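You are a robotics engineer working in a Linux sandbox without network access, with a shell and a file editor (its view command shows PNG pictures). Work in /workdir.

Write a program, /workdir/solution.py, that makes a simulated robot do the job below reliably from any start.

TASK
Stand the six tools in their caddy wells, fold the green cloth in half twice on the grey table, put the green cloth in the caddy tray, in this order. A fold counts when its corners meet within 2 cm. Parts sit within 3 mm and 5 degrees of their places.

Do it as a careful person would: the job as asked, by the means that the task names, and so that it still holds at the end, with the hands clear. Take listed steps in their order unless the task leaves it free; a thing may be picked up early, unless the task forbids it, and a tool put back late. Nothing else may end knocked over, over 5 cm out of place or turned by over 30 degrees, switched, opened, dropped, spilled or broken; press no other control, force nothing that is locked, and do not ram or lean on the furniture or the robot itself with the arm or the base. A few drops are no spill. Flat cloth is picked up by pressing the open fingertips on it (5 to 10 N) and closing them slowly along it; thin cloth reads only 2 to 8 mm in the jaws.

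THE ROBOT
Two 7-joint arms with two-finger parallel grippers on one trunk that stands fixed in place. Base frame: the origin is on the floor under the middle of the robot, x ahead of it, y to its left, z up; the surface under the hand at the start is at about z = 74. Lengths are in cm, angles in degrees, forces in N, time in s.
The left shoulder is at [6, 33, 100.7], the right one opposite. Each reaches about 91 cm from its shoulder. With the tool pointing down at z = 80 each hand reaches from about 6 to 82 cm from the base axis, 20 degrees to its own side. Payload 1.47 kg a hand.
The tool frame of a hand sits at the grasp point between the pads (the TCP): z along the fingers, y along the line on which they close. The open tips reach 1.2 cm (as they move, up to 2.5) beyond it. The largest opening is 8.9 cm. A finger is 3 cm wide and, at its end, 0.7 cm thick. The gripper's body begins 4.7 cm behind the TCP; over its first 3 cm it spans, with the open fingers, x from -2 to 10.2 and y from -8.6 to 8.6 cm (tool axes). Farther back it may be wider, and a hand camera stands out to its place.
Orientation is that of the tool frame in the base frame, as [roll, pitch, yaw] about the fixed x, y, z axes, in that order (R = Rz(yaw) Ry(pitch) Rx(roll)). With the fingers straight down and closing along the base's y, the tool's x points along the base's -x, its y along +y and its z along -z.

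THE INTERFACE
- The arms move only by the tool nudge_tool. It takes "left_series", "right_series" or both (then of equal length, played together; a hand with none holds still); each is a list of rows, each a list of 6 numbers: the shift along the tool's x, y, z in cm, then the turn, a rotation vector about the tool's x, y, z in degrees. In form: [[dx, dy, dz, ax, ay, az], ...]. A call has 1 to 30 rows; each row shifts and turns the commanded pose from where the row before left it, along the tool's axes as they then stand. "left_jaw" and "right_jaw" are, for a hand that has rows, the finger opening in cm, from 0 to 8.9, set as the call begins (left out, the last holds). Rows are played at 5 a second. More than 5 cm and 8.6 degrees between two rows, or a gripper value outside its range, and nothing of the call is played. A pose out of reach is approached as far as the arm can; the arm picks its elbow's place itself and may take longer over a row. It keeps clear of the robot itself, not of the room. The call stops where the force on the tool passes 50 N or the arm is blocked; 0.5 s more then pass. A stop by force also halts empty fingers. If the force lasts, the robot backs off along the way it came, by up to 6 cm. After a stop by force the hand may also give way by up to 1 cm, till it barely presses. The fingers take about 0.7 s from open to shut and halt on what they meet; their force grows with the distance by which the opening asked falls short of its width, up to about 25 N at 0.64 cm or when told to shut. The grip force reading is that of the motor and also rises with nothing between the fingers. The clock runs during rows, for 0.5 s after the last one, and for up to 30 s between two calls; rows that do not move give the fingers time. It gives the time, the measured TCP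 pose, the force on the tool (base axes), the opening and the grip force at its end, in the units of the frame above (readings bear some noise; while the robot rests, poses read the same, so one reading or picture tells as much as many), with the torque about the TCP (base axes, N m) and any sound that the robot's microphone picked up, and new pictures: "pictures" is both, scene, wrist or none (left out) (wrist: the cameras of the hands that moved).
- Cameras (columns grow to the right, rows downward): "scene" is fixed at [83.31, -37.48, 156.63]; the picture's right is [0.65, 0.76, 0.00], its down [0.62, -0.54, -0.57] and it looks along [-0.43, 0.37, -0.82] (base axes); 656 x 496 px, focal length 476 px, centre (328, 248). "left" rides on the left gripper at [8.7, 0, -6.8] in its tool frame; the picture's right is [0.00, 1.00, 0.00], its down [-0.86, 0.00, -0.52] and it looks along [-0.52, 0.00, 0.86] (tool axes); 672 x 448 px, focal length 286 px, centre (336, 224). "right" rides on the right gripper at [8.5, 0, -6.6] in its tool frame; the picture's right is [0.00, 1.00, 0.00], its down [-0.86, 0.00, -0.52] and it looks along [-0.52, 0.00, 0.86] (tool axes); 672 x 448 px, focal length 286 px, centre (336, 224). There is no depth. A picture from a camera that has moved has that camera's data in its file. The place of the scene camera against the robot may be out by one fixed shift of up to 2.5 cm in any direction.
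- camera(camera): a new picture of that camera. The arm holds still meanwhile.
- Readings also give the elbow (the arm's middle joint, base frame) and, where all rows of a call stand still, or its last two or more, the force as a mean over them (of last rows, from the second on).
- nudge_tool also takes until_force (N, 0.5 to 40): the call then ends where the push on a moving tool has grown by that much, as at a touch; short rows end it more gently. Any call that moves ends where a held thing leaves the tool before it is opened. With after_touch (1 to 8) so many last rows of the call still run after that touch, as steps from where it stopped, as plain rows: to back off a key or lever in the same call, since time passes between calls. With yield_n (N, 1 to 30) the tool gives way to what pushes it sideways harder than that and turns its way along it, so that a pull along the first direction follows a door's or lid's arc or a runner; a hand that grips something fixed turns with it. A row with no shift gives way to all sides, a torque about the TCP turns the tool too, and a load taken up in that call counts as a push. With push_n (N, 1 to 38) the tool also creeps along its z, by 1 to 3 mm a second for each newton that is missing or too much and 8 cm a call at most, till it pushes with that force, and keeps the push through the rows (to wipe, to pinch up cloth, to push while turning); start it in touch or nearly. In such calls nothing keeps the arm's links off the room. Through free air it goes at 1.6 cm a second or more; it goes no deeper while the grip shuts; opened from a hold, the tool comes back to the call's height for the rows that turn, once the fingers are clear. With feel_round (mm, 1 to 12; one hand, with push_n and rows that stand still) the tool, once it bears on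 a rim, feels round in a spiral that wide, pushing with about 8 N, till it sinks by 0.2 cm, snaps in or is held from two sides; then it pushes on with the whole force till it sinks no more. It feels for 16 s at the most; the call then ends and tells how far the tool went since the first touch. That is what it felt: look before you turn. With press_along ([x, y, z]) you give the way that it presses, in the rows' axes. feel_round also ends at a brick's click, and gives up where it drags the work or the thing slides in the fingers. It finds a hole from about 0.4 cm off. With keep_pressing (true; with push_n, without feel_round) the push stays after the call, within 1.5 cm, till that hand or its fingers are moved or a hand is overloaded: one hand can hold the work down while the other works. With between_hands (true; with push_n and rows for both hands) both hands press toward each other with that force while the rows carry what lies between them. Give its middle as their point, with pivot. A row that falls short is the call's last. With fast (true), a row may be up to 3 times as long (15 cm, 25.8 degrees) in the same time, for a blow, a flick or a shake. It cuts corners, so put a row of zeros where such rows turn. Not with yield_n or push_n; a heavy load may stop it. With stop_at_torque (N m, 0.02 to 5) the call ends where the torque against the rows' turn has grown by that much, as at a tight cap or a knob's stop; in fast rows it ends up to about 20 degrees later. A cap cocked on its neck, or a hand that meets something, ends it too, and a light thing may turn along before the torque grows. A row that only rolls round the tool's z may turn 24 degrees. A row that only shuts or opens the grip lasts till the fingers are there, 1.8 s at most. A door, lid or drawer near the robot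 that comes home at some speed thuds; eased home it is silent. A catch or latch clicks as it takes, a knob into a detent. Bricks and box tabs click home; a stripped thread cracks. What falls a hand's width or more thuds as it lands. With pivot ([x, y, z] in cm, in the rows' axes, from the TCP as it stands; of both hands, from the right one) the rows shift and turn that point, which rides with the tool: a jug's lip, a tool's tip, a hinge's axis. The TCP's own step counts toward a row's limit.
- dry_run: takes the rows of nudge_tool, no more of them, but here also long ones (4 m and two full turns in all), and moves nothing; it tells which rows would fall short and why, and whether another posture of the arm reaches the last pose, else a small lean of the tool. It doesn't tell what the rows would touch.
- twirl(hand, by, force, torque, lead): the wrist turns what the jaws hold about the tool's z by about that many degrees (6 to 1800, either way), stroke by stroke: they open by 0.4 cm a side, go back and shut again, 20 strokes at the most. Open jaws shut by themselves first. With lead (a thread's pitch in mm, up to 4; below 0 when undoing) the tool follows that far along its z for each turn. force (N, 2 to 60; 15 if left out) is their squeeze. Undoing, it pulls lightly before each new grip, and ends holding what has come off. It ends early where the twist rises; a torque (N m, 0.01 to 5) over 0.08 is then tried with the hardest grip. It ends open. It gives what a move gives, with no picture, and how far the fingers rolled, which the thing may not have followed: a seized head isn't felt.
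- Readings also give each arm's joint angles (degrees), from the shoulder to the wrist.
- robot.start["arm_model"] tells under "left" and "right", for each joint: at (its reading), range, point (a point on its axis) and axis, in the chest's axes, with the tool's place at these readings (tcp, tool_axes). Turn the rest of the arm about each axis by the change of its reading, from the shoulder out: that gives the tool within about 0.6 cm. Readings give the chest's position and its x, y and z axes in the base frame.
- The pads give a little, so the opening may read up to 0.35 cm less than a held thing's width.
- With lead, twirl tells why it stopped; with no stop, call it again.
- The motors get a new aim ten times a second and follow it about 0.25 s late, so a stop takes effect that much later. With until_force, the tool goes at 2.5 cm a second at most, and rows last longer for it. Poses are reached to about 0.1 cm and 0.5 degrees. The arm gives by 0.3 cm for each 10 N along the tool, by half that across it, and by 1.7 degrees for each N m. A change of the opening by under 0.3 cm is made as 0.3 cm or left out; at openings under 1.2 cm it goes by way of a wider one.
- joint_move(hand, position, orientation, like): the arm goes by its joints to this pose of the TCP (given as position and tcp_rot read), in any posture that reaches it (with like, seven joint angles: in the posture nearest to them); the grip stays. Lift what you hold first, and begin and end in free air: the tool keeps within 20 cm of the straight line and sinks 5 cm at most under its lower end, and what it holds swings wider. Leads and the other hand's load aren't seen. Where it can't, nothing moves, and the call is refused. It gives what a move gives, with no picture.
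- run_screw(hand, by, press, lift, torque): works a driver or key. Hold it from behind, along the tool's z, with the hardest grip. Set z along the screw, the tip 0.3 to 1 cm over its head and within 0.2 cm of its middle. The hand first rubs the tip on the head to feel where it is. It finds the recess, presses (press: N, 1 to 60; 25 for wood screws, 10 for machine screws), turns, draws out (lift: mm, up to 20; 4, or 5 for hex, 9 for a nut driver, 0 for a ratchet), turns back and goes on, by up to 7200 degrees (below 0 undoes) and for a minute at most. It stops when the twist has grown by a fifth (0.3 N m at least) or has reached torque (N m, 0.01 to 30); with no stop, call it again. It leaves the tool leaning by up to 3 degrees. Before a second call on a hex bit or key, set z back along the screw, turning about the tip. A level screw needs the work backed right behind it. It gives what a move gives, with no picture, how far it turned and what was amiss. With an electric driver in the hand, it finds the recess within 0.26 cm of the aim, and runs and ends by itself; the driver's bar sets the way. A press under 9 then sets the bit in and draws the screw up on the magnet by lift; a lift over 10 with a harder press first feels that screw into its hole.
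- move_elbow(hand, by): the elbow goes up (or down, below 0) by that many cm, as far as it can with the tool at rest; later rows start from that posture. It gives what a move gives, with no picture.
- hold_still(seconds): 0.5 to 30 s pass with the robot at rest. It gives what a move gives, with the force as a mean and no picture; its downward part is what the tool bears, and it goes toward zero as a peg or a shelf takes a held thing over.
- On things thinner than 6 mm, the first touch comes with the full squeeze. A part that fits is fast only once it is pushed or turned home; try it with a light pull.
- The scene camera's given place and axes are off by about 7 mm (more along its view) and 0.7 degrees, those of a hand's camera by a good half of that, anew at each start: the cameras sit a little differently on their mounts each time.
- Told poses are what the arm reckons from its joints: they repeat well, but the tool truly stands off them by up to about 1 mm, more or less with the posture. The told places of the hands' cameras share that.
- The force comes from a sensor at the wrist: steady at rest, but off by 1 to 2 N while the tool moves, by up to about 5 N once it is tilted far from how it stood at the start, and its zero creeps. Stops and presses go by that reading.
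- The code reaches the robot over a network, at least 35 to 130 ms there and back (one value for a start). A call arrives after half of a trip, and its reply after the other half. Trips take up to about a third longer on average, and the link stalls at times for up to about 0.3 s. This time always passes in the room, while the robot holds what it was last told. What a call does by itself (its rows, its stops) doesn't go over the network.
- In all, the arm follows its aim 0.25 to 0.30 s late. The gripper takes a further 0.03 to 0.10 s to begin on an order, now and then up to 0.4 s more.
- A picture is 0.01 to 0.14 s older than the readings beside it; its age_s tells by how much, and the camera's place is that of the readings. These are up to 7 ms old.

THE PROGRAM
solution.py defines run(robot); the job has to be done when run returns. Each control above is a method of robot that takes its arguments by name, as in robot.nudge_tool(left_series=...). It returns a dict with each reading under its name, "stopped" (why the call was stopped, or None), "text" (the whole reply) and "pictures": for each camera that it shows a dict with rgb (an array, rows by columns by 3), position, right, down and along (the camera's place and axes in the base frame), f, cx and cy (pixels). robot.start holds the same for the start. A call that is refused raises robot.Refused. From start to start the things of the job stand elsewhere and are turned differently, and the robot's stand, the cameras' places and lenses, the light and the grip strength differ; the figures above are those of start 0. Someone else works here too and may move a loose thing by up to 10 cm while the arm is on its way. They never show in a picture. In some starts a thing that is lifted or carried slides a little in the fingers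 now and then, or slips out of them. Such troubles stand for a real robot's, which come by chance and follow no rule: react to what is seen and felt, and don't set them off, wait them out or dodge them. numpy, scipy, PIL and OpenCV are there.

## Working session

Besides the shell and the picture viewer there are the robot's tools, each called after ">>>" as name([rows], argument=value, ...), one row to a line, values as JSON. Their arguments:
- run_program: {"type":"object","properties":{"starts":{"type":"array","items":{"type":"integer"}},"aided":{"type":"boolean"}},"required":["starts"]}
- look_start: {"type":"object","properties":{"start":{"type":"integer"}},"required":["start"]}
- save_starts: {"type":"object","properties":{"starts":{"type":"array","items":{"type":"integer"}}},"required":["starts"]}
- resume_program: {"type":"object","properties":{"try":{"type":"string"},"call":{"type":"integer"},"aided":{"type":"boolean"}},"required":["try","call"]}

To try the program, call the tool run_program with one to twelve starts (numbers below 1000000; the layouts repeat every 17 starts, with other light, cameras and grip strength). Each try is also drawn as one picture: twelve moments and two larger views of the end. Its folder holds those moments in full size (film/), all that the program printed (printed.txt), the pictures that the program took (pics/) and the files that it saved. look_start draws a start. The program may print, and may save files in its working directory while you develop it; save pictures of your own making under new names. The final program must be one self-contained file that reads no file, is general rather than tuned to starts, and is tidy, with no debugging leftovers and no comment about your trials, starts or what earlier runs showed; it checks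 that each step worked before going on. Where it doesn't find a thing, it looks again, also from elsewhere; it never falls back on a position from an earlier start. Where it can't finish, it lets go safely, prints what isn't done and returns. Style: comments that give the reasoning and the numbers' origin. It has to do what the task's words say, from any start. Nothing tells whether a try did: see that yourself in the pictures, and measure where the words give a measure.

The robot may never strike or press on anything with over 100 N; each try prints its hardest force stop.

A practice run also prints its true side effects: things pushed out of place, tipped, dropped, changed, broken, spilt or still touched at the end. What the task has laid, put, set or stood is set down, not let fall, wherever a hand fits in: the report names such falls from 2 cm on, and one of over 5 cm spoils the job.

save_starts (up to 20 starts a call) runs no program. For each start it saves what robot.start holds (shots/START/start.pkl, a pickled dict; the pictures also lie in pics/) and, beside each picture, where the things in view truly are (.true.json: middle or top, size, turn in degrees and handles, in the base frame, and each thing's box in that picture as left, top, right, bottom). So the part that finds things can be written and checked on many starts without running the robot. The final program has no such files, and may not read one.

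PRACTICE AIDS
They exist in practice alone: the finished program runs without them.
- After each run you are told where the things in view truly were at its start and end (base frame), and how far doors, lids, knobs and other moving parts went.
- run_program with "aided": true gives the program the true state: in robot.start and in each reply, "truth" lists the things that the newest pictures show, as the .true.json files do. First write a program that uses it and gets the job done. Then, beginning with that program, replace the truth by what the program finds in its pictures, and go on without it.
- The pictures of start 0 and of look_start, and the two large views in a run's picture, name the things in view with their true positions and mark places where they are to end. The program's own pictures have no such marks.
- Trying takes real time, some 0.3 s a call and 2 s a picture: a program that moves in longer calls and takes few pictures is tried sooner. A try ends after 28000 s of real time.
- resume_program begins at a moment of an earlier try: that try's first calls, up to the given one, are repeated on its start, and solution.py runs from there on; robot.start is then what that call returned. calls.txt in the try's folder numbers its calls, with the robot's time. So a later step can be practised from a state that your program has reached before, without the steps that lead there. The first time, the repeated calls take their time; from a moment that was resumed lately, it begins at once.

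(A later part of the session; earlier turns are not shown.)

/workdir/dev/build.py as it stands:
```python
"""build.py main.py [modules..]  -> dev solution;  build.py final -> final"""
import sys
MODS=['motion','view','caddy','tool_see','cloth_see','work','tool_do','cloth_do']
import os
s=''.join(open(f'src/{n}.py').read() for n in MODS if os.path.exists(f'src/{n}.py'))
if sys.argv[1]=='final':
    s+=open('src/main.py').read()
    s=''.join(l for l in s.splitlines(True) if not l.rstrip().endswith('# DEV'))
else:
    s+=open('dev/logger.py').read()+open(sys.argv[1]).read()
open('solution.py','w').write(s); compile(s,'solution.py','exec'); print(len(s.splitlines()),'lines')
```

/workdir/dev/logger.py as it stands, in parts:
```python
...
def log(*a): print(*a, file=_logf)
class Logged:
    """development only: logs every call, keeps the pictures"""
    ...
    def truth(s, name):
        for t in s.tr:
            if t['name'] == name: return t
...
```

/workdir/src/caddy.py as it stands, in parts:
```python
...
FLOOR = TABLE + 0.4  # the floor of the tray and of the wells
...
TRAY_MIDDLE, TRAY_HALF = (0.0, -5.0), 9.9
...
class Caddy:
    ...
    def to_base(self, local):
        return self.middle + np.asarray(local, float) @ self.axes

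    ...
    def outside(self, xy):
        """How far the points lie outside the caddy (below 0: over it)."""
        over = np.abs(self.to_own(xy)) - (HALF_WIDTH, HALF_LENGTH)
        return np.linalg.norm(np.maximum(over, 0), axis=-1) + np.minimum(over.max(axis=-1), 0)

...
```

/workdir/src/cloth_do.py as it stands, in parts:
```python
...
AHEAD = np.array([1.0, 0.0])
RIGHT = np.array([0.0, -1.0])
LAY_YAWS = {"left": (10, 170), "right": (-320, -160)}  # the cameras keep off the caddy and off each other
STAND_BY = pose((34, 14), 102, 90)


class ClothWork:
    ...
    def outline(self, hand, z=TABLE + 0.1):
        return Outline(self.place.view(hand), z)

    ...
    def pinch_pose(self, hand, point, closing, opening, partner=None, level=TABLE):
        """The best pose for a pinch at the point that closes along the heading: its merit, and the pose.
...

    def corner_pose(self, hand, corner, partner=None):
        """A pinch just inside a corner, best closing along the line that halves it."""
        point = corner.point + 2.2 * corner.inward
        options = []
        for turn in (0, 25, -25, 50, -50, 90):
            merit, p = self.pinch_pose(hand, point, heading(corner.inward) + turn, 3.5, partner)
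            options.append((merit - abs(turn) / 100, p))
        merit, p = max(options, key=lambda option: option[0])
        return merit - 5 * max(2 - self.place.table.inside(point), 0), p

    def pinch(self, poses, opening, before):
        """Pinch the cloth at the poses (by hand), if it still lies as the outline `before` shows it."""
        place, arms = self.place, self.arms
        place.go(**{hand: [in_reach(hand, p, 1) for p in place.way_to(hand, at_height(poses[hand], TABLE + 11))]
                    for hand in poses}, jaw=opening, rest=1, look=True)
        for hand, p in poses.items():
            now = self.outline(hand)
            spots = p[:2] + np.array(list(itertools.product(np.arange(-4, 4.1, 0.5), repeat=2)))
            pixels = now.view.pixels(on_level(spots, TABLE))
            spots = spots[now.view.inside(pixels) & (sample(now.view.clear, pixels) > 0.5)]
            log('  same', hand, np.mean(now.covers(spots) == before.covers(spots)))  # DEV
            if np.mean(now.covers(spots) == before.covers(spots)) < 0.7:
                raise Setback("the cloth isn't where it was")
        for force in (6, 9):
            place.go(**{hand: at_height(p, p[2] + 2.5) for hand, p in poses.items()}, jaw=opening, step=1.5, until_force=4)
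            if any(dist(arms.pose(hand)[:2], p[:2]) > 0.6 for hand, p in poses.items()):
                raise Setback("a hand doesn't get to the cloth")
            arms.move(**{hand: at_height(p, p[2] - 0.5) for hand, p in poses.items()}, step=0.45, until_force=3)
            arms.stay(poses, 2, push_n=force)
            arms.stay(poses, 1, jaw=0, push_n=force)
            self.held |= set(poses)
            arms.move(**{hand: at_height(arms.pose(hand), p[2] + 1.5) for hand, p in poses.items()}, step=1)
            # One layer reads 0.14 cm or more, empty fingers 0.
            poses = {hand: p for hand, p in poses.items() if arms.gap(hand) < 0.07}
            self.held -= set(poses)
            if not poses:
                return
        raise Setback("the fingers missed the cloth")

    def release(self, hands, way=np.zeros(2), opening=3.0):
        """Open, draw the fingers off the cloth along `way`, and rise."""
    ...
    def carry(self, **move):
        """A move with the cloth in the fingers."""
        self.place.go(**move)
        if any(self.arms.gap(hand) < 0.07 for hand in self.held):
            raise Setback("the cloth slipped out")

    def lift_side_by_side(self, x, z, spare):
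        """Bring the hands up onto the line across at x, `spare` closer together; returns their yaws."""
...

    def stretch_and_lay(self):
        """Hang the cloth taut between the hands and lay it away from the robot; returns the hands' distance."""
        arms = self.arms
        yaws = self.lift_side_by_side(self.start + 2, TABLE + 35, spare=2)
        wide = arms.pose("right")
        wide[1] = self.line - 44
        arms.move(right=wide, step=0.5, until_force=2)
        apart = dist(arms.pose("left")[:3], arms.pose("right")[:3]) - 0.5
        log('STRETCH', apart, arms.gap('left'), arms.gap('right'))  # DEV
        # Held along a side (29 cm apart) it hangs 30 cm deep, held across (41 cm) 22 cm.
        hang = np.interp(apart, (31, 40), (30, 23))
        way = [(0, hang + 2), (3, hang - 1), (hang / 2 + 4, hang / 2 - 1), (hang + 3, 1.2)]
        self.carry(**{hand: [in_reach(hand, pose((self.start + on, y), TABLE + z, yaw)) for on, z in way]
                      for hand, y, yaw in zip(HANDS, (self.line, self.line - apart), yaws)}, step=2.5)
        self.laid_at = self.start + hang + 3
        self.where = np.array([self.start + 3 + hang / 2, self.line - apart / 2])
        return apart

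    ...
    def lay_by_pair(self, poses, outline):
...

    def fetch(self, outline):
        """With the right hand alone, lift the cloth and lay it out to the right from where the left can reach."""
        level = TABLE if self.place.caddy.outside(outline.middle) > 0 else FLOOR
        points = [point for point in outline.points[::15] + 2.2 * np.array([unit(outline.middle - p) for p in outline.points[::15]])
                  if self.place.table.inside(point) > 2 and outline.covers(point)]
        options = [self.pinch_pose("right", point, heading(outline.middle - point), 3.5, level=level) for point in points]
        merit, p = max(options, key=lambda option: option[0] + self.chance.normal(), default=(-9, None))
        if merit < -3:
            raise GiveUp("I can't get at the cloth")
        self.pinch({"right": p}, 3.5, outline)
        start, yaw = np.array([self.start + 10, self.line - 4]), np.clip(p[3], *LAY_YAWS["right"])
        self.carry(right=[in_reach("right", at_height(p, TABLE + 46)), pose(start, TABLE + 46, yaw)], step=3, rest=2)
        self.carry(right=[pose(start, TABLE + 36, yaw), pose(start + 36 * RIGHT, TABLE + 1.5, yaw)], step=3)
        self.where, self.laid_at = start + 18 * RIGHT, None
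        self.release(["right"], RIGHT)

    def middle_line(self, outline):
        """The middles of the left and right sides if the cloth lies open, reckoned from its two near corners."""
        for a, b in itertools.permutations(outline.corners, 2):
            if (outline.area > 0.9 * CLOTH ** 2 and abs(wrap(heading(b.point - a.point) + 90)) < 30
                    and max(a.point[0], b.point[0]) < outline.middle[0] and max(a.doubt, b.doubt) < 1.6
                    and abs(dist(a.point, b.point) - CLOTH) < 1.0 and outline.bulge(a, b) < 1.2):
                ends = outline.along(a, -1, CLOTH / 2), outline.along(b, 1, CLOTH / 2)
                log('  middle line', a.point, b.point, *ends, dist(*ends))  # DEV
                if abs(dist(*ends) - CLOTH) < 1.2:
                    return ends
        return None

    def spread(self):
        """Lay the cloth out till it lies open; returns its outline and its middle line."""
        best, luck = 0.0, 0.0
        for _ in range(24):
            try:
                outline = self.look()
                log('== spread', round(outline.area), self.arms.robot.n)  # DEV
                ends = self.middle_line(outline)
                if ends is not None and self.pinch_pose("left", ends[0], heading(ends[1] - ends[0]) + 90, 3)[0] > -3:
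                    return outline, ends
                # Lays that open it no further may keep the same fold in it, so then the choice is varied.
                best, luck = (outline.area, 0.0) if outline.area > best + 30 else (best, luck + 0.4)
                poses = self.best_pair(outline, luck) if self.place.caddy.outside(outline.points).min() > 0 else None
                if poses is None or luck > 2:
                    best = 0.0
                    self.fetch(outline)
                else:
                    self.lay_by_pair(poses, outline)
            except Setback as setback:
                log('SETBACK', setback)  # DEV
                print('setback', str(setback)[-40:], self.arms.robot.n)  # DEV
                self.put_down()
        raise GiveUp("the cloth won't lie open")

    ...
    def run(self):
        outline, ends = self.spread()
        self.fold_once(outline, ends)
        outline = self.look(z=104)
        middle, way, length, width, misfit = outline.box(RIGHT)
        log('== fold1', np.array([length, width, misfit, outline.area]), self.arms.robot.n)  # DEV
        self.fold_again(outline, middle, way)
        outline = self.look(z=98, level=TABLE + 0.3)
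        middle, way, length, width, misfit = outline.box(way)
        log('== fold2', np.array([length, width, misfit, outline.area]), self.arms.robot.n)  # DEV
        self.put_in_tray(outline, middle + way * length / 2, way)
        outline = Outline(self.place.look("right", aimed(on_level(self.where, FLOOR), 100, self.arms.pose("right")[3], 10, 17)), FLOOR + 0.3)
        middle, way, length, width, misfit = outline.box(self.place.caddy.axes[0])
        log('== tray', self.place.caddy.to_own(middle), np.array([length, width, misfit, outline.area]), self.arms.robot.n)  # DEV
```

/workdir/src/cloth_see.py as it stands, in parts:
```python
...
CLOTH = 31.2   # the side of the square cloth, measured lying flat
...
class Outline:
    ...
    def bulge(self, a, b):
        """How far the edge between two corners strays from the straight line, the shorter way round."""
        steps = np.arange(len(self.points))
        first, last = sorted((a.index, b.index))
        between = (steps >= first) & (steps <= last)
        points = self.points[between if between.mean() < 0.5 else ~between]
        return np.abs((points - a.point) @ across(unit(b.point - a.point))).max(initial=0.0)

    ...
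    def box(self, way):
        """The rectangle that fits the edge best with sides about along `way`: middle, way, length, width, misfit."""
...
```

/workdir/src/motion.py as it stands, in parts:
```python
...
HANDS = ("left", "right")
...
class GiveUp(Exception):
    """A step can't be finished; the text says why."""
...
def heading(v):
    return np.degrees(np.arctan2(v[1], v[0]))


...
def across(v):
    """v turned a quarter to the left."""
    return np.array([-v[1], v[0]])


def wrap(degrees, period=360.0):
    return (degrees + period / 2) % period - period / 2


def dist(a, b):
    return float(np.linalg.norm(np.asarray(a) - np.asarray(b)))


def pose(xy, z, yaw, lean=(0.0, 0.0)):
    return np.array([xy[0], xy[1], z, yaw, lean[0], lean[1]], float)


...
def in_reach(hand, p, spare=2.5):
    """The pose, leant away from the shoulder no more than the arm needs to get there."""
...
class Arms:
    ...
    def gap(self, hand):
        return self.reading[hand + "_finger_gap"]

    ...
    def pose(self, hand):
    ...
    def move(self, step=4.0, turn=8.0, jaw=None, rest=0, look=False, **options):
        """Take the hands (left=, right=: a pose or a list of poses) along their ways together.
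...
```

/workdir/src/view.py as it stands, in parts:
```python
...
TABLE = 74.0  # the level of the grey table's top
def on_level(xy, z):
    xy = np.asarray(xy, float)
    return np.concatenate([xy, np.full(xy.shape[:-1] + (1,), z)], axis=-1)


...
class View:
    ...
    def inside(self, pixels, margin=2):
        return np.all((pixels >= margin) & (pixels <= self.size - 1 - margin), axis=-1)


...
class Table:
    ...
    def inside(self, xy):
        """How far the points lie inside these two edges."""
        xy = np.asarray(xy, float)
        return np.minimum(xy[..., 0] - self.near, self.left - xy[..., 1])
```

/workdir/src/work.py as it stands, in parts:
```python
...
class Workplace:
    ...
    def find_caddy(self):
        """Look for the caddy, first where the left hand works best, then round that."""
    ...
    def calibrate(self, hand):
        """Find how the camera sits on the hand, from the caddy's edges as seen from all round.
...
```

View /workdir/viz/a.png

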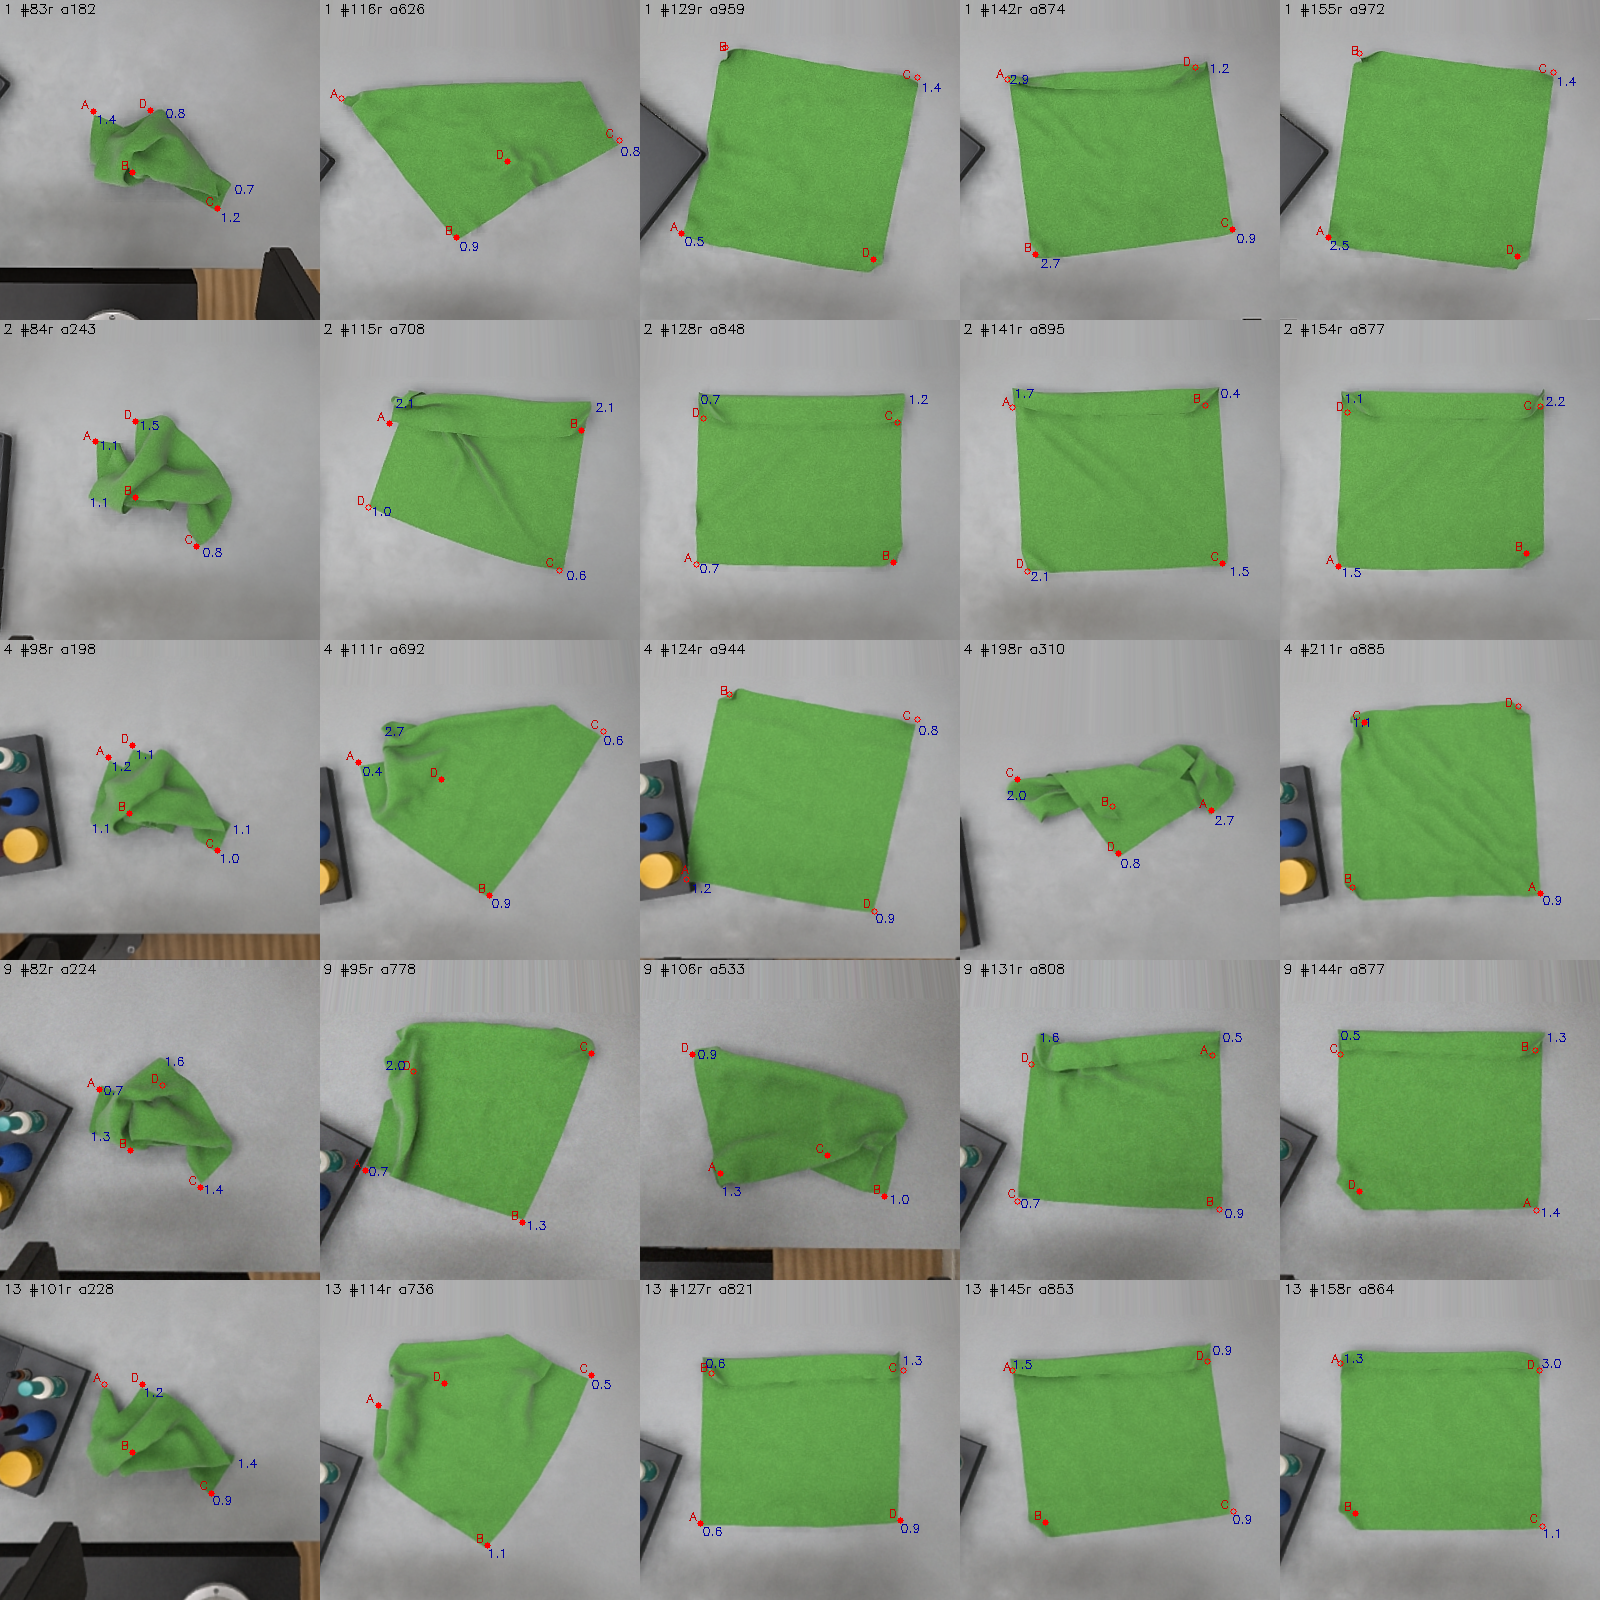

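```bash
cd /workdir && python3 - <<'E'
import re
s=open('src/cloth_do.py').read()
def rep(a,b,new):
    global s
    i=s.index(a); j=s.index(b,i); s=s[:i]+new+s[j:]
rep('    def corner_pose(','    def pinch(self','''    def corner_pose(self, hand, corner, partner=None):
        """A pinch just inside a corner, best with its crease along the line that halves the corner.

        A crease across the tip stays in the cloth as a dog-ear, so such a pinch is set deeper.
        """
        options = []
        for turn in (0, 20, -20, 45, -45, 70, -70, 90):
            depth = np.clip(0.6 + 1.9 / np.tan(np.radians(corner.angle / 2)), 2.5 + abs(turn) / 50, 4.3)
            point = corner.point + depth * corner.inward
            merit, p = self.pinch_pose(hand, point, heading(corner.inward) + 90 + turn, 3.2, partner)
            options.append((merit - 1.5 * (turn / 90) ** 2 - 5 * max(2 - self.place.table.inside(point), 0), p))
        return max(options, key=lambda option: option[0])

''')
rep('    def stretch_and_lay(','    def fetch(','''    def stretch_and_lay(self, way):
        """Hang the cloth taut between the hands and lay it away from the robot (way 1) or toward it (-1)."""
        arms = self.arms
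        yaws = self.lift_side_by_side(self.start + (2 if way > 0 else 22), TABLE + 35, spare=2)
        wide = arms.pose("right")
        wide[1] = self.line - 44
        arms.move(right=wide, step=0.5, until_force=2)
        apart = dist(arms.pose("left")[:3], arms.pose("right")[:3]) - 0.5
        log('STRETCH', apart, arms.gap('left'), arms.gap('right'), way)  # DEV
        # Held along a side (29 cm apart) it hangs 30 cm deep, held across (41 cm) 22 cm.
        hang = np.interp(apart, (31, 40), (30, 23))
        if apart > 33:
            # It will lie as a triangle, and the left hand has to get at its corner again.
            way = -1
        first = self.start + (hang + 4) * (way < 0)
        path = [(0, hang + 2), (3, hang - 1), (hang / 2 + 4, hang / 2 - 1), (hang + 4, 1.2)]
        ways = {hand: [in_reach(hand, pose((first + way * on, y), TABLE + z, yaw)) for on, z in path]
                for hand, y, yaw in zip(HANDS, (self.line, self.line - apart), yaws)}
        self.carry(**{hand: poses[0] for hand, poses in ways.items()}, step=3, rest=2)
        self.carry(**{hand: poses[1:] for hand, poses in ways.items()}, step=2.5)
        self.release(HANDS, way * AHEAD)
        self.laid_at = first + way * (hang + 4)
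        self.where = np.array([self.laid_at - way * hang / 2, self.line - apart / 2])

    def suspicion(self, corner):
        """How unlikely the tip is a corner of the cloth itself: where it was held, it's rumpled or folded."""
        return min(corner.doubt, 3) + (self.laid_at is not None and abs(corner.point[0] - self.laid_at) < 6)

    def best_pair(self, outline, luck):
        """The poses at the two tips that promise most, and the way to lay; with `luck`, lesser ones get their turn."""
        options = []
        for a, b in itertools.permutations(outline.corners, 2):
            apart = dist(a.point, b.point)
            if apart > 19 and -140 < heading(b.point - a.point) < 20:
                (left_merit, left), (right_merit, right) = self.corner_pose("left", a, b.point), self.corner_pose("right", b, a.point)
                if min(left_merit, right_merit) > -4:
                    whole_side = np.exp(-((apart - CLOTH) / 2) ** 2 - (outline.bulge(a, b) / 2) ** 2)
                    merit = left_merit + right_merit - self.suspicion(a) - self.suspicion(b) + 3 * whole_side
                    merit += 0.15 * min(apart, CLOTH) + luck * self.chance.normal()
                    # Held by a whole side, it's laid the same way up, else that side stays turned over.
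                    way = -1 if whole_side > 0.2 and (outline.points.mean(axis=0) - a.point) @ across(b.point - a.point) > 0 else 1
                    log('  pair', a.point, b.point, np.array([apart, left_merit, right_merit, a.doubt, b.doubt, whole_side, merit]))  # DEV
                    options.append((merit, {"left": left, "right": right}, way))
        return max(options, key=lambda option: option[0], default=(0, None, 0))[1:]

''')
rep('    def middle_line(','    def spread(','''    def middle_line(self, outline):
        """The middles of the left and right sides, if the cloth lies open."""
        if outline.area < 0.93 * CLOTH ** 2:
            return None
        middle, way, length, width, misfit = outline.box(RIGHT)
        log('  square', np.array([heading(way), length, width, misfit]), *DEV_square(self, middle, way))  # DEV
        if max(abs(length - CLOTH), abs(width - CLOTH)) > 0.8 or misfit > 2:
            return None
        return middle - way * length / 2, middle + way * length / 2

''')
s=s.replace('''poses = self.best_pair(outline, luck) if self.place.caddy.outside(outline.points).min() > 0 else None
                if poses is None or luck > 2:''','''poses, way = self.best_pair(outline, luck)
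                if poses is None or luck > 2 or self.place.caddy.outside(outline.points).min() < -3:''')
s=s.replace('''                    self.lay_by_pair(poses, outline)
''','''                    self.pinch(poses, 3.2, outline)
                    self.stretch_and_lay(way)
''')
s=s.replace('for _ in range(24):','for _ in range(SPREADS):')
s=s.replace('''        for force in (6, 9):
''','''        DEV_pinch(self, poses)  # DEV
        for force in (6, 9):
''')
s=s.replace('STAND_BY = pose((34, 14), 102, 90)\n','STAND_BY = pose((34, 14), 102, 90)\nSPREADS = 16\n')
open('src/cloth_do.py','w').write(s)
open('dev/logger.py','a').write('''def DEV_corners(s):
    t = s.arms.robot.truth('green cloth')
    return np.array(t['own_corners']) if t else None
def DEV_square(s, middle, way):
    c = DEV_corners(s)
    if c is None: return ()
    l = (c[:, :2] - middle) @ np.array([way, across(way)]).T
    return 'in', np.round(np.c_[15.3 - np.abs(l), c[:, 2] - 74.1], 1).tolist()
def DEV_pinch(s, poses):
    c = DEV_corners(s)
    if c is None: return
    for h, p in poses.items():
        d = np.linalg.norm(c[:, :2] - p[:2], axis=1); k = d.argmin()
        log('  PINCH', h[0], 'ABCD'[k], '%.1f' % d[k], 'closing off diag %.0f' % abs(wrap(p[3] + 90 - heading(p[:2] - c[k, :2]), 180)), 'lean %.0f' % np.linalg.norm(p[4:]))
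def DEV_meet(s):
    c = DEV_corners(s)
    if c is None: return ''
    d = np.linalg.norm(c[:, None] - c, axis=2)
    return 'MEET ' + str(np.round(np.sort(d[np.triu_indices(4, 1)]), 1).tolist())
''')
s=open('src/cloth_do.py').read()
s=s.replace("outline.area]), self.arms.robot.n)  # DEV","outline.area]), DEV_meet(self), self.arms.robot.n)  # DEV")
open('src/cloth_do.py','w').write(s)
open('dev/m_cloth.py','w').write('''
SPREADS = 6
def run(robot):
    place = Workplace(Logged(robot))
    place.find_caddy()
    for t in place.tools:
        q = place.arms.robot.truth(t.name)
        if q: t.foot = on_level(q['centre'][:2], FLOOR)
    place.calibrate("right")
    for t in place.tools:
        if t.foot is None: t.foot = on_level(place.caddy.to_base(TRAY_MIDDLE), FLOOR)
    c = ClothWork(place)
    c.put_in_tray = lambda *a: (_ for _ in ()).throw(GiveUp('folded'))
    try:
        c.run()
    except (Setback, GiveUp) as e:
        print('END', e)
''')
E
cat > dev/sum.sh <<'E'
for d in runs/$1_*; do echo "--- $d $(grep 'work area' $d/log.txt | cut -c10-22)"; grep -E '^== (spread|fold|tray)|STRETCH|SETBACK|  square|PINCH' $d/log.txt | awk '/spread/{printf "\n a%s#%s ",$3,$4;next} /STRETCH/{printf "(%.0f w%s) ",$2,$5;next} /SETBACK/{printf "SB:%s ",substr($0,9,30);next} /PINCH/{printf "%s%s%s/%s°L%s ",$2,$3,$4,$8,$10;next} {printf "\n %s ",$0}'; echo; done
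E
python3 dev/build.py dev/m_cloth.py
```

```text
1543 lines
```

>>> run_program(starts=[0,1,2,4,6,9,11,13], aided=true)

```text
start 0: the program ran to its end; ended at 258 s after 89 calls; force stops 0; side effects: none; picture: runs/013_start0/film.png
truly, at the start (base frame, cm): putty pot middle [41.5, 10.2, 76.9], turned -91.0 degrees; lens fluid bottle middle [42.1, 17.2, 77.4], turned -91.0 degrees; air blower middle [32.6, 14.3, 79.8], turned -91.0 degrees; red lens brush middle [32.2, 20.8, 78.8], turned -91.0 degrees; screen spray middle [33.0, 7.6, 79.5], turned -91.0 degrees; swab tube middle [41.2, 22.5, 78.5], turned -91.0 degrees; green cloth middle [52.0, -23.1, 75.6], its own corners [[56.9, -13.6, 74.1], [49.6, -18.9, 74.1], [45.6, -36.6, 74.1], [61.5, -19.9, 74.1]], 27% lying open; grey table top [63.5, -37.2, 74.0], turned -90.0 degrees; caddy tray top [37.4, 14.8, 74.4], turned -91.0 degrees; cleaning caddy middle [42.4, 14.7, 75.2], turned -91.0 degrees; thumb nut middle [51.3, 44.2, 83.6], turned -90.0 degrees; scrap tray middle [53.5, 35.5, 75.2], turned -90.0 degrees; battery cell middle [51.3, 47.1, 78.1], turned -90.0 degrees; contact lid middle [51.3, 50.5, 82.2], turned -90.0 degrees; cell frame middle [51.3, 50.5, 81.0], turned -90.0 degrees; scorched cell middle [51.3, 49.4, 78.1], turned -90.0 degrees
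truly, at the end (base frame, cm): putty pot middle [41.5, 10.2, 76.9], turned -91.0 degrees; lens fluid bottle middle [42.1, 17.2, 77.4], turned -91.0 degrees; air blower middle [32.6, 14.3, 79.8], turned -91.0 degrees; red lens brush middle [32.2, 20.8, 78.8], turned -91.0 degrees; screen spray middle [33.0, 7.6, 79.5], turned -91.0 degrees; swab tube middle [41.2, 22.5, 78.5], turned -91.0 degrees; green cloth middle [43.6, -31.6, 75.5], its own corners [[49.9, -28.2, 74.1], [50.6, -29.3, 76.2], [43.0, -33.0, 74.1], [46.8, -21.7, 74.1]], 27% lying open; grey table top [63.5, -37.2, 74.0], turned -90.0 degrees; caddy tray top [37.4, 14.8, 74.4], turned -91.0 degrees; cleaning caddy middle [42.4, 14.7, 75.2], turned -91.0 degrees; thumb nut middle [51.3, 44.2, 83.6], turned -90.0 degrees; scrap tray middle [53.5, 35.5, 75.2], turned -90.0 degrees
END folded

start 1: the program ran to its end; ended at 268 s after 99 calls; force stops 0; side effects: none; picture: runs/013_start1/film.png
truly, at the start (base frame, cm): putty pot middle [45.2, 3.5, 76.9], turned 52.0 degrees; lens fluid bottle middle [40.5, -1.7, 77.4], turned 52.0 degrees; air blower middle [49.8, -5.2, 79.8], turned 52.0 degrees; red lens brush middle [46.2, -10.6, 78.8], turned 52.0 degrees; screen spray middle [53.5, 0.4, 79.5], turned 52.0 degrees; swab tube middle [38.0, -6.5, 78.5], turned 52.0 degrees; green cloth middle [36.2, -38.8, 76.1], its own corners [[42.7, -30.0, 74.1], [33.1, -36.1, 74.1], [27.5, -49.4, 74.1], [42.8, -38.8, 74.2]], 19% lying open; grey table top [58.5, -47.2, 74.0], turned -90.0 degrees; caddy tray top [45.7, -2.7, 74.4], turned 52.0 degrees; cleaning caddy middle [41.8, 0.4, 75.2], turned 52.0 degrees; thumb nut middle [46.3, 34.2, 83.6], turned -90.0 degrees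; scrap tray middle [48.5, 25.5, 75.2], turned -90.0 degrees; battery cell middle [46.3, 37.1, 78.1], turned -90.0 degrees; contact lid middle [46.3, 40.5, 82.2], turned -90.0 degrees; cell frame middle [46.3, 40.5, 81.0], turned -90.0 degrees; powerpack base middle [46.3, 40.5, 79.0], turned -90.0 degrees
truly, at the end (base frame, cm): lens fluid bottle middle [40.5, -1.7, 77.4], turned 52.0 degrees; air blower middle [49.8, -5.2, 79.8], turned 52.0 degrees; red lens brush middle [46.2, -10.6, 78.8], turned 52.0 degrees; screen spray middle [53.5, 0.4, 79.5], turned 52.0 degrees; swab tube middle [38.0, -6.5, 78.5], turned 52.0 degrees; green cloth middle [41.0, -40.3, 75.2], its own corners [[50.0, -35.9, 74.4], [37.5, -27.4, 74.1], [39.8, -42.1, 74.1], [46.0, -35.7, 74.1]], 31% lying open; grey table top [58.5, -47.2, 74.0], turned -90.0 degrees; caddy tray top [45.7, -2.7, 74.4], turned 52.0 degrees; cleaning caddy middle [41.8, 0.4, 75.2], turned 52.0 degrees; contact lid middle [46.3, 40.5, 82.2], turned -90.0 degrees; thumb nut middle [46.3, 46.8, 83.6], turned -90.0 degrees; powerpack base middle [46.3, 40.5, 79.0], turned -90.0 degrees
setback e commanded pose is now the measured one 35
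setback the fingers missed the cloth 70
END folded

start 2: the program ran to its end; ended at 311 s after 101 calls; force stops 0; side effects: none; picture: runs/013_start2/film.png
truly, at the start (base frame, cm): putty pot middle [38.2, 14.7, 76.9], turned 87.0 degrees; lens fluid bottle middle [37.2, 7.7, 77.4], turned 87.0 degrees; air blower middle [46.9, 10.1, 79.8], turned 87.0 degrees; red lens brush middle [47.0, 3.6, 78.8], turned 87.0 degrees; screen spray middle [46.8, 16.8, 79.5], turned 87.0 degrees; swab tube middle [37.9, 2.4, 78.5], turned 87.0 degrees; green cloth middle [44.5, -22.7, 75.7], its own corners [[51.0, -13.9, 74.2], [42.4, -20.2, 74.1], [34.7, -29.7, 74.1], [54.2, -20.1, 74.1]], 25% lying open; grey table top [58.5, -42.2, 74.0], turned -90.0 degrees; caddy tray top [42.1, 9.9, 74.4], turned 87.0 degrees; cleaning caddy middle [37.1, 10.2, 75.2], turned 87.0 degrees; thumb nut middle [46.3, 39.2, 83.6], turned -90.0 degrees; scrap tray middle [48.5, 30.5, 75.2], turned -90.0 degrees; contact lid middle [46.3, 45.5, 82.2], turned -90.0 degrees; battery cell middle [46.3, 42.1, 78.1], turned -90.0 degrees; cell frame middle [46.3, 45.5, 81.0], turned -90.0 degrees
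truly, at the end (base frame, cm): putty pot middle [38.2, 14.7, 76.9], turned 87.0 degrees; lens fluid bottle middle [37.2, 7.7, 77.4], turned 87.0 degrees; air blower middle [46.9, 10.1, 79.8], turned 87.0 degrees; red lens brush middle [47.0, 3.6, 78.8], turned 87.0 degrees; screen spray middle [46.8, 16.8, 79.5], turned 87.0 degrees; swab tube middle [37.9, 2.4, 78.5], turned 87.0 degrees; green cloth middle [36.0, -48.3, 75.4], its own corners [[32.6, -62.0, 74.2], [35.5, -37.2, 76.1], [29.7, -50.9, 76.0], [32.0, -39.9, 77.1]], 22% lying open; grey table top [58.5, -42.2, 74.0], turned -90.0 degrees; caddy tray top [42.1, 9.9, 74.4], turned 87.0 degrees; cleaning caddy middle [37.1, 10.2, 75.2], turned 87.0 degrees; thumb nut middle [46.3, 39.2, 83.6], turned -90.0 degrees; scrap tray middle [48.5, 30.5, 75.2], turned -90.0 degrees; contact lid middle [46.3, 45.5, 82.2], turned -90.0 degrees; powerpack base middle [46.3, 45.5, 79.0], turned -90.0 degrees
END the cloth won't lie open

start 4: the program ran to its end; ended at 283 s after 92 calls; force stops 0; side effects: none; picture: runs/013_start4/film.png
truly, at the start (base frame, cm): putty pot middle [38.0, -3.3, 76.9], turned -171.0 degrees; lens fluid bottle middle [45.0, -2.7, 77.4], turned -171.0 degrees; air blower middle [40.5, 6.2, 79.8], turned -171.0 degrees; red lens brush middle [46.9, 7.7, 78.8], turned -171.0 degrees; screen spray middle [34.0, 4.7, 79.5], turned -171.0 degrees; swab tube middle [50.1, -0.9, 78.5], turned -171.0 degrees; green cloth middle [44.2, -34.0, 75.8], its own corners [[51.1, -27.5, 74.1], [42.3, -30.9, 74.1], [36.5, -44.6, 74.1], [52.9, -31.3, 74.1]], 21% lying open; grey table top [63.5, -52.2, 74.0], turned -90.0 degrees; caddy tray top [41.8, 1.6, 74.4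], turned -171.0 degrees; cleaning caddy middle [42.6, -3.4, 75.2], turned -171.0 degrees; thumb nut middle [51.3, 29.2, 83.6], turned -90.0 degrees; scrap tray middle [53.5, 20.5, 75.2], turned -90.0 degrees; battery cell middle [51.3, 32.1, 78.1], turned -90.0 degrees; contact lid middle [51.3, 35.5, 82.2], turned -90.0 degrees; cell frame middle [51.3, 35.5, 81.0], turned -90.0 degrees; scorched cell middle [51.3, 34.4, 78.1], turned -90.0 degrees
truly, at the end (base frame, cm): putty pot middle [38.0, -3.3, 76.9], turned -171.0 degrees; lens fluid bottle middle [45.0, -2.7, 77.4], turned -171.0 degrees; red lens brush middle [46.9, 7.7, 78.8], turned -171.0 degrees; screen spray middle [34.0, 4.7, 79.5], turned -171.0 degrees; swab tube middle [50.1, -0.9, 78.5], turned -171.0 degrees; green cloth middle [50.0, -36.5, 74.5], its own corners [[65.5, -23.2, 76.2], [36.0, -24.2, 75.0], [35.0, -52.6, 74.5], [65.6, -48.5, 74.2]], 78% lying open; grey table top [63.5, -52.2, 74.0], turned -90.0 degrees; orange t-shirt middle [88.7, -52.9, 78.4], its own corners (two of the hem, then the upper outer ends) [[79.3, -53.7, 74.3], [89.7, -51.1, 74.2], [80.6, -65.8, 75.2], [81.8, -47.0, 74.1]], the middle of its top edge [99.7, -56.1, 74.5], 12% lying open; cleaning caddy middle [42.6, -3.4, 75.2], turned -171.0 degrees
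END the cloth won't lie open

start 6: the program ran to its end; ended at 295 s after 108 calls; force stops 0; side effects: none; picture: runs/013_start6/film.png
truly, at the start (base frame, cm): putty pot middle [44.4, 12.8, 76.9], turned 122.0 degrees; lens fluid bottle middle [47.6, 6.6, 77.4], turned 122.0 degrees; air blower middle [54.1, 14.2, 79.8], turned 122.0 degrees; red lens brush middle [58.0, 8.9, 78.8], turned 122.0 degrees; screen spray middle [50.2, 19.6, 79.5], turned 122.0 degrees; swab tube middle [51.3, 2.6, 78.5], turned 122.0 degrees; green cloth middle [44.3, -29.9, 75.6], its own corners [[51.2, -20.2, 74.1], [43.2, -25.9, 74.1], [33.8, -39.2, 74.1], [49.8, -34.7, 74.1]], 24% lying open; grey table top [63.5, -42.2, 74.0], turned -90.0 degrees; caddy tray top [50.3, 11.2, 74.4], turned 122.0 degrees; cleaning caddy middle [46.1, 8.6, 75.2], turned 122.0 degrees; thumb nut middle [51.3, 39.2, 83.6], turned -90.0 degrees; scrap tray middle [53.5, 30.5, 75.2], turned -90.0 degrees; battery cell middle [51.3, 42.1, 78.1], turned -90.0 degrees; contact lid middle [51.3, 45.5, 82.2], turned -90.0 degrees; cell frame middle [51.3, 45.5, 81.0], turned -90.0 degrees; scorched cell middle [51.3, 44.4, 78.1], turned -90.0 degrees
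truly, at the end (base frame, cm): putty pot middle [44.4, 12.8, 76.9], turned 122.0 degrees; lens fluid bottle middle [47.6, 6.6, 77.4], turned 122.0 degrees; air blower middle [54.1, 14.2, 79.8], turned 122.0 degrees; red lens brush middle [58.0, 8.9, 78.8], turned 122.0 degrees; screen spray middle [50.2, 19.6, 79.5], turned 122.0 degrees; swab tube middle [51.3, 2.6, 78.5], turned 122.0 degrees; green cloth middle [43.1, -31.8, 75.0], its own corners [[51.8, -27.9, 76.3], [49.1, -27.0, 75.2], [45.5, -36.2, 74.1], [38.2, -18.6, 74.1]], 30% lying open; grey table top [63.5, -42.2, 74.0], turned -90.0 degrees; caddy tray top [50.3, 11.2, 74.4], turned 122.0 degrees; cleaning caddy middle [46.1, 8.6, 75.2], turned 122.0 degrees; scrap tray middle [53.5, 30.5, 75.2], turned -90.0 degrees
END folded

start 9: the program ran to its end; ended at 290 s after 96 calls; force stops 0; side effects: none; picture: runs/013_start9/film.png
truly, at the start (base frame, cm): putty pot middle [38.2, 2.9, 76.9], turned 152.0 degrees; lens fluid bottle middle [44.2, -0.8, 77.4], turned 152.0 degrees; air blower middle [46.0, 9.0, 79.8], turned 152.0 degrees; red lens brush middle [52.0, 6.5, 78.8], turned 152.0 degrees; screen spray middle [39.8, 11.7, 79.5], turned 152.0 degrees; swab tube middle [49.4, -2.3, 78.5], turned 152.0 degrees; green cloth middle [42.0, -30.6, 75.6], its own corners [[47.5, -22.4, 74.1], [38.0, -27.1, 74.1], [32.3, -38.1, 74.1], [48.2, -32.2, 74.5]], 23% lying open; grey table top [58.5, -47.2, 74.0], turned -90.0 degrees; caddy tray top [44.2, 4.6, 74.4], turned 152.0 degrees; cleaning caddy middle [41.9, 0.1, 75.2], turned 152.0 degrees; thumb nut middle [46.3, 34.2, 83.6], turned -90.0 degrees; scrap tray middle [48.5, 25.5, 75.2], turned -90.0 degrees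; battery cell middle [46.3, 37.1, 78.1], turned -90.0 degrees; contact lid middle [46.3, 40.5, 82.2], turned -90.0 degrees; cell frame middle [46.3, 40.5, 81.0], turned -90.0 degrees; powerpack base middle [46.3, 40.5, 79.0], turned -90.0 degrees
truly, at the end (base frame, cm): putty pot middle [38.2, 2.9, 76.9], turned 152.0 degrees; red lens brush middle [52.0, 6.5, 78.8], turned 152.0 degrees; swab tube middle [49.4, -2.3, 78.5], turned 152.0 degrees; green cloth middle [49.2, -34.0, 74.3], its own corners [[64.4, -49.4, 74.6], [33.5, -48.9, 74.4], [34.3, -18.4, 74.5], [64.4, -20.5, 75.0]], 94% lying open; grey table top [58.5, -47.2, 74.0], turned -90.0 degrees; orange t-shirt middle [83.7, -47.9, 78.4], its own corners (two of the hem, then the upper outer ends) [[74.3, -48.7, 74.3], [84.7, -46.1, 74.2], [75.6, -60.8, 75.2], [76.8, -42.0, 74.1]], the middle of its top edge [94.7, -51.1, 74.5], 12% lying open; cleaning caddy middle [41.9, 0.1, 75.2], turned 152.0 degrees
setback e commanded pose is now the measured one 51
END the cloth won't lie open

start 11: the program ran to its end; ended at 225 s after 82 calls; force stops 0; side effects: none; picture: runs/013_start11/film.png
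truly, at the start (base frame, cm): putty pot middle [41.2, 14.5, 76.9], turned 105.0 degrees; lens fluid bottle middle [42.5, 7.6, 77.4], turned 105.0 degrees; air blower middle [50.9, 12.9, 79.8], turned 105.0 degrees; red lens brush middle [53.0, 6.8, 78.8], turned 105.0 degrees; screen spray middle [48.7, 19.3, 79.5], turned 105.0 degrees; swab tube middle [44.8, 2.7, 78.5], turned 105.0 degrees; green cloth middle [42.4, -24.7, 75.7], its own corners [[51.2, -17.4, 74.2], [42.1, -21.3, 74.1], [31.2, -32.2, 74.1], [48.6, -29.1, 74.1]], 20% lying open; grey table top [58.5, -42.2, 74.0], turned -90.0 degrees; caddy tray top [46.4, 11.2, 74.4], turned 105.0 degrees; cleaning caddy middle [41.6, 10.0, 75.2], turned 105.0 degrees; thumb nut middle [46.3, 39.2, 83.6], turned -90.0 degrees; scrap tray middle [48.5, 30.5, 75.2], turned -90.0 degrees; contact lid middle [46.3, 45.5, 82.2], turned -90.0 degrees; battery cell middle [46.3, 42.1, 78.1], turned -90.0 degrees; cell frame middle [46.3, 45.5, 81.0], turned -90.0 degrees; scorched cell middle [46.3, 44.4, 78.1], turned -90.0 degrees
truly, at the end (base frame, cm): putty pot middle [41.2, 14.5, 76.9], turned 105.0 degrees; lens fluid bottle middle [42.5, 7.6, 77.4], turned 105.0 degrees; air blower middle [50.9, 12.9, 79.8], turned 105.0 degrees; red lens brush middle [53.0, 6.8, 78.8], turned 105.0 degrees; screen spray middle [48.7, 19.3, 79.5], turned 105.0 degrees; swab tube middle [44.8, 2.7, 78.5], turned 105.0 degrees; green cloth middle [41.9, -31.2, 74.9], its own corners [[51.8, -28.1, 74.2], [39.3, -17.7, 74.1], [40.7, -35.4, 74.1], [47.7, -26.6, 74.5]], 32% lying open; grey table top [58.5, -42.2, 74.0], turned -90.0 degrees; caddy tray top [46.4, 11.2, 74.4], turned 105.0 degrees; cleaning caddy middle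 [41.6, 10.0, 75.2], turned 105.0 degrees; scrap tray middle [48.5, 30.5, 75.2], turned -90.0 degrees
setback the fingers missed the cloth 34
END folded

start 13: the program ran to its end; ended at 322 s after 119 calls; force stops 0; side effects: none; picture: runs/013_start13/film.png
truly, at the start (base frame, cm): putty pot middle [37.7, 6.9, 76.9], turned 159.0 degrees; lens fluid bottle middle [44.1, 3.9, 77.4], turned 159.0 degrees; air blower middle [44.8, 13.8, 79.8], turned 159.0 degrees; red lens brush middle [51.0, 11.9, 78.8], turned 159.0 degrees; screen spray middle [38.3, 15.8, 79.5], turned 159.0 degrees; swab tube middle [49.4, 2.9, 78.5], turned 159.0 degrees; green cloth middle [34.7, -22.5, 75.9], its own corners [[43.0, -15.4, 74.5], [32.5, -19.7, 74.1], [26.1, -32.0, 74.1], [43.0, -21.2, 74.1]], 23% lying open; grey table top [58.5, -42.2, 74.0], turned -90.0 degrees; caddy tray top [43.5, 9.2, 74.4], turned 159.0 degrees; cleaning caddy middle [41.6, 4.5, 75.2], turned 159.0 degrees; thumb nut middle [46.3, 39.2, 83.6], turned -90.0 degrees; scrap tray middle [48.5, 30.5, 75.2], turned -90.0 degrees; contact lid middle [46.3, 45.5, 82.2], turned -90.0 degrees; cell frame middle [46.3, 45.5, 81.0], turned -90.0 degrees; powerpack base middle [46.3, 45.5, 79.0], turned -90.0 degrees
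truly, at the end (base frame, cm): putty pot middle [37.7, 6.9, 76.9], turned 159.0 degrees; lens fluid bottle middle [44.1, 3.9, 77.4], turned 159.0 degrees; air blower middle [44.8, 13.8, 79.8], turned 159.0 degrees; red lens brush middle [51.0, 11.9, 78.8], turned 159.0 degrees; screen spray middle [38.3, 15.8, 79.5], turned 159.0 degrees; swab tube middle [49.4, 2.9, 78.5], turned 159.0 degrees; green cloth middle [41.6, -36.1, 74.9], its own corners [[51.0, -31.3, 74.5], [49.0, -30.7, 74.1], [40.9, -38.6, 74.1], [37.1, -23.0, 74.2]], 33% lying open; grey table top [58.5, -42.2, 74.0], turned -90.0 degrees; caddy tray top [43.5, 9.2, 74.4], turned 159.0 degrees; cleaning caddy middle [41.6, 4.5, 75.2], turned 159.0 degrees; scrap tray middle [48.5, 30.5, 75.2], turned -90.0 degrees
END folded
```

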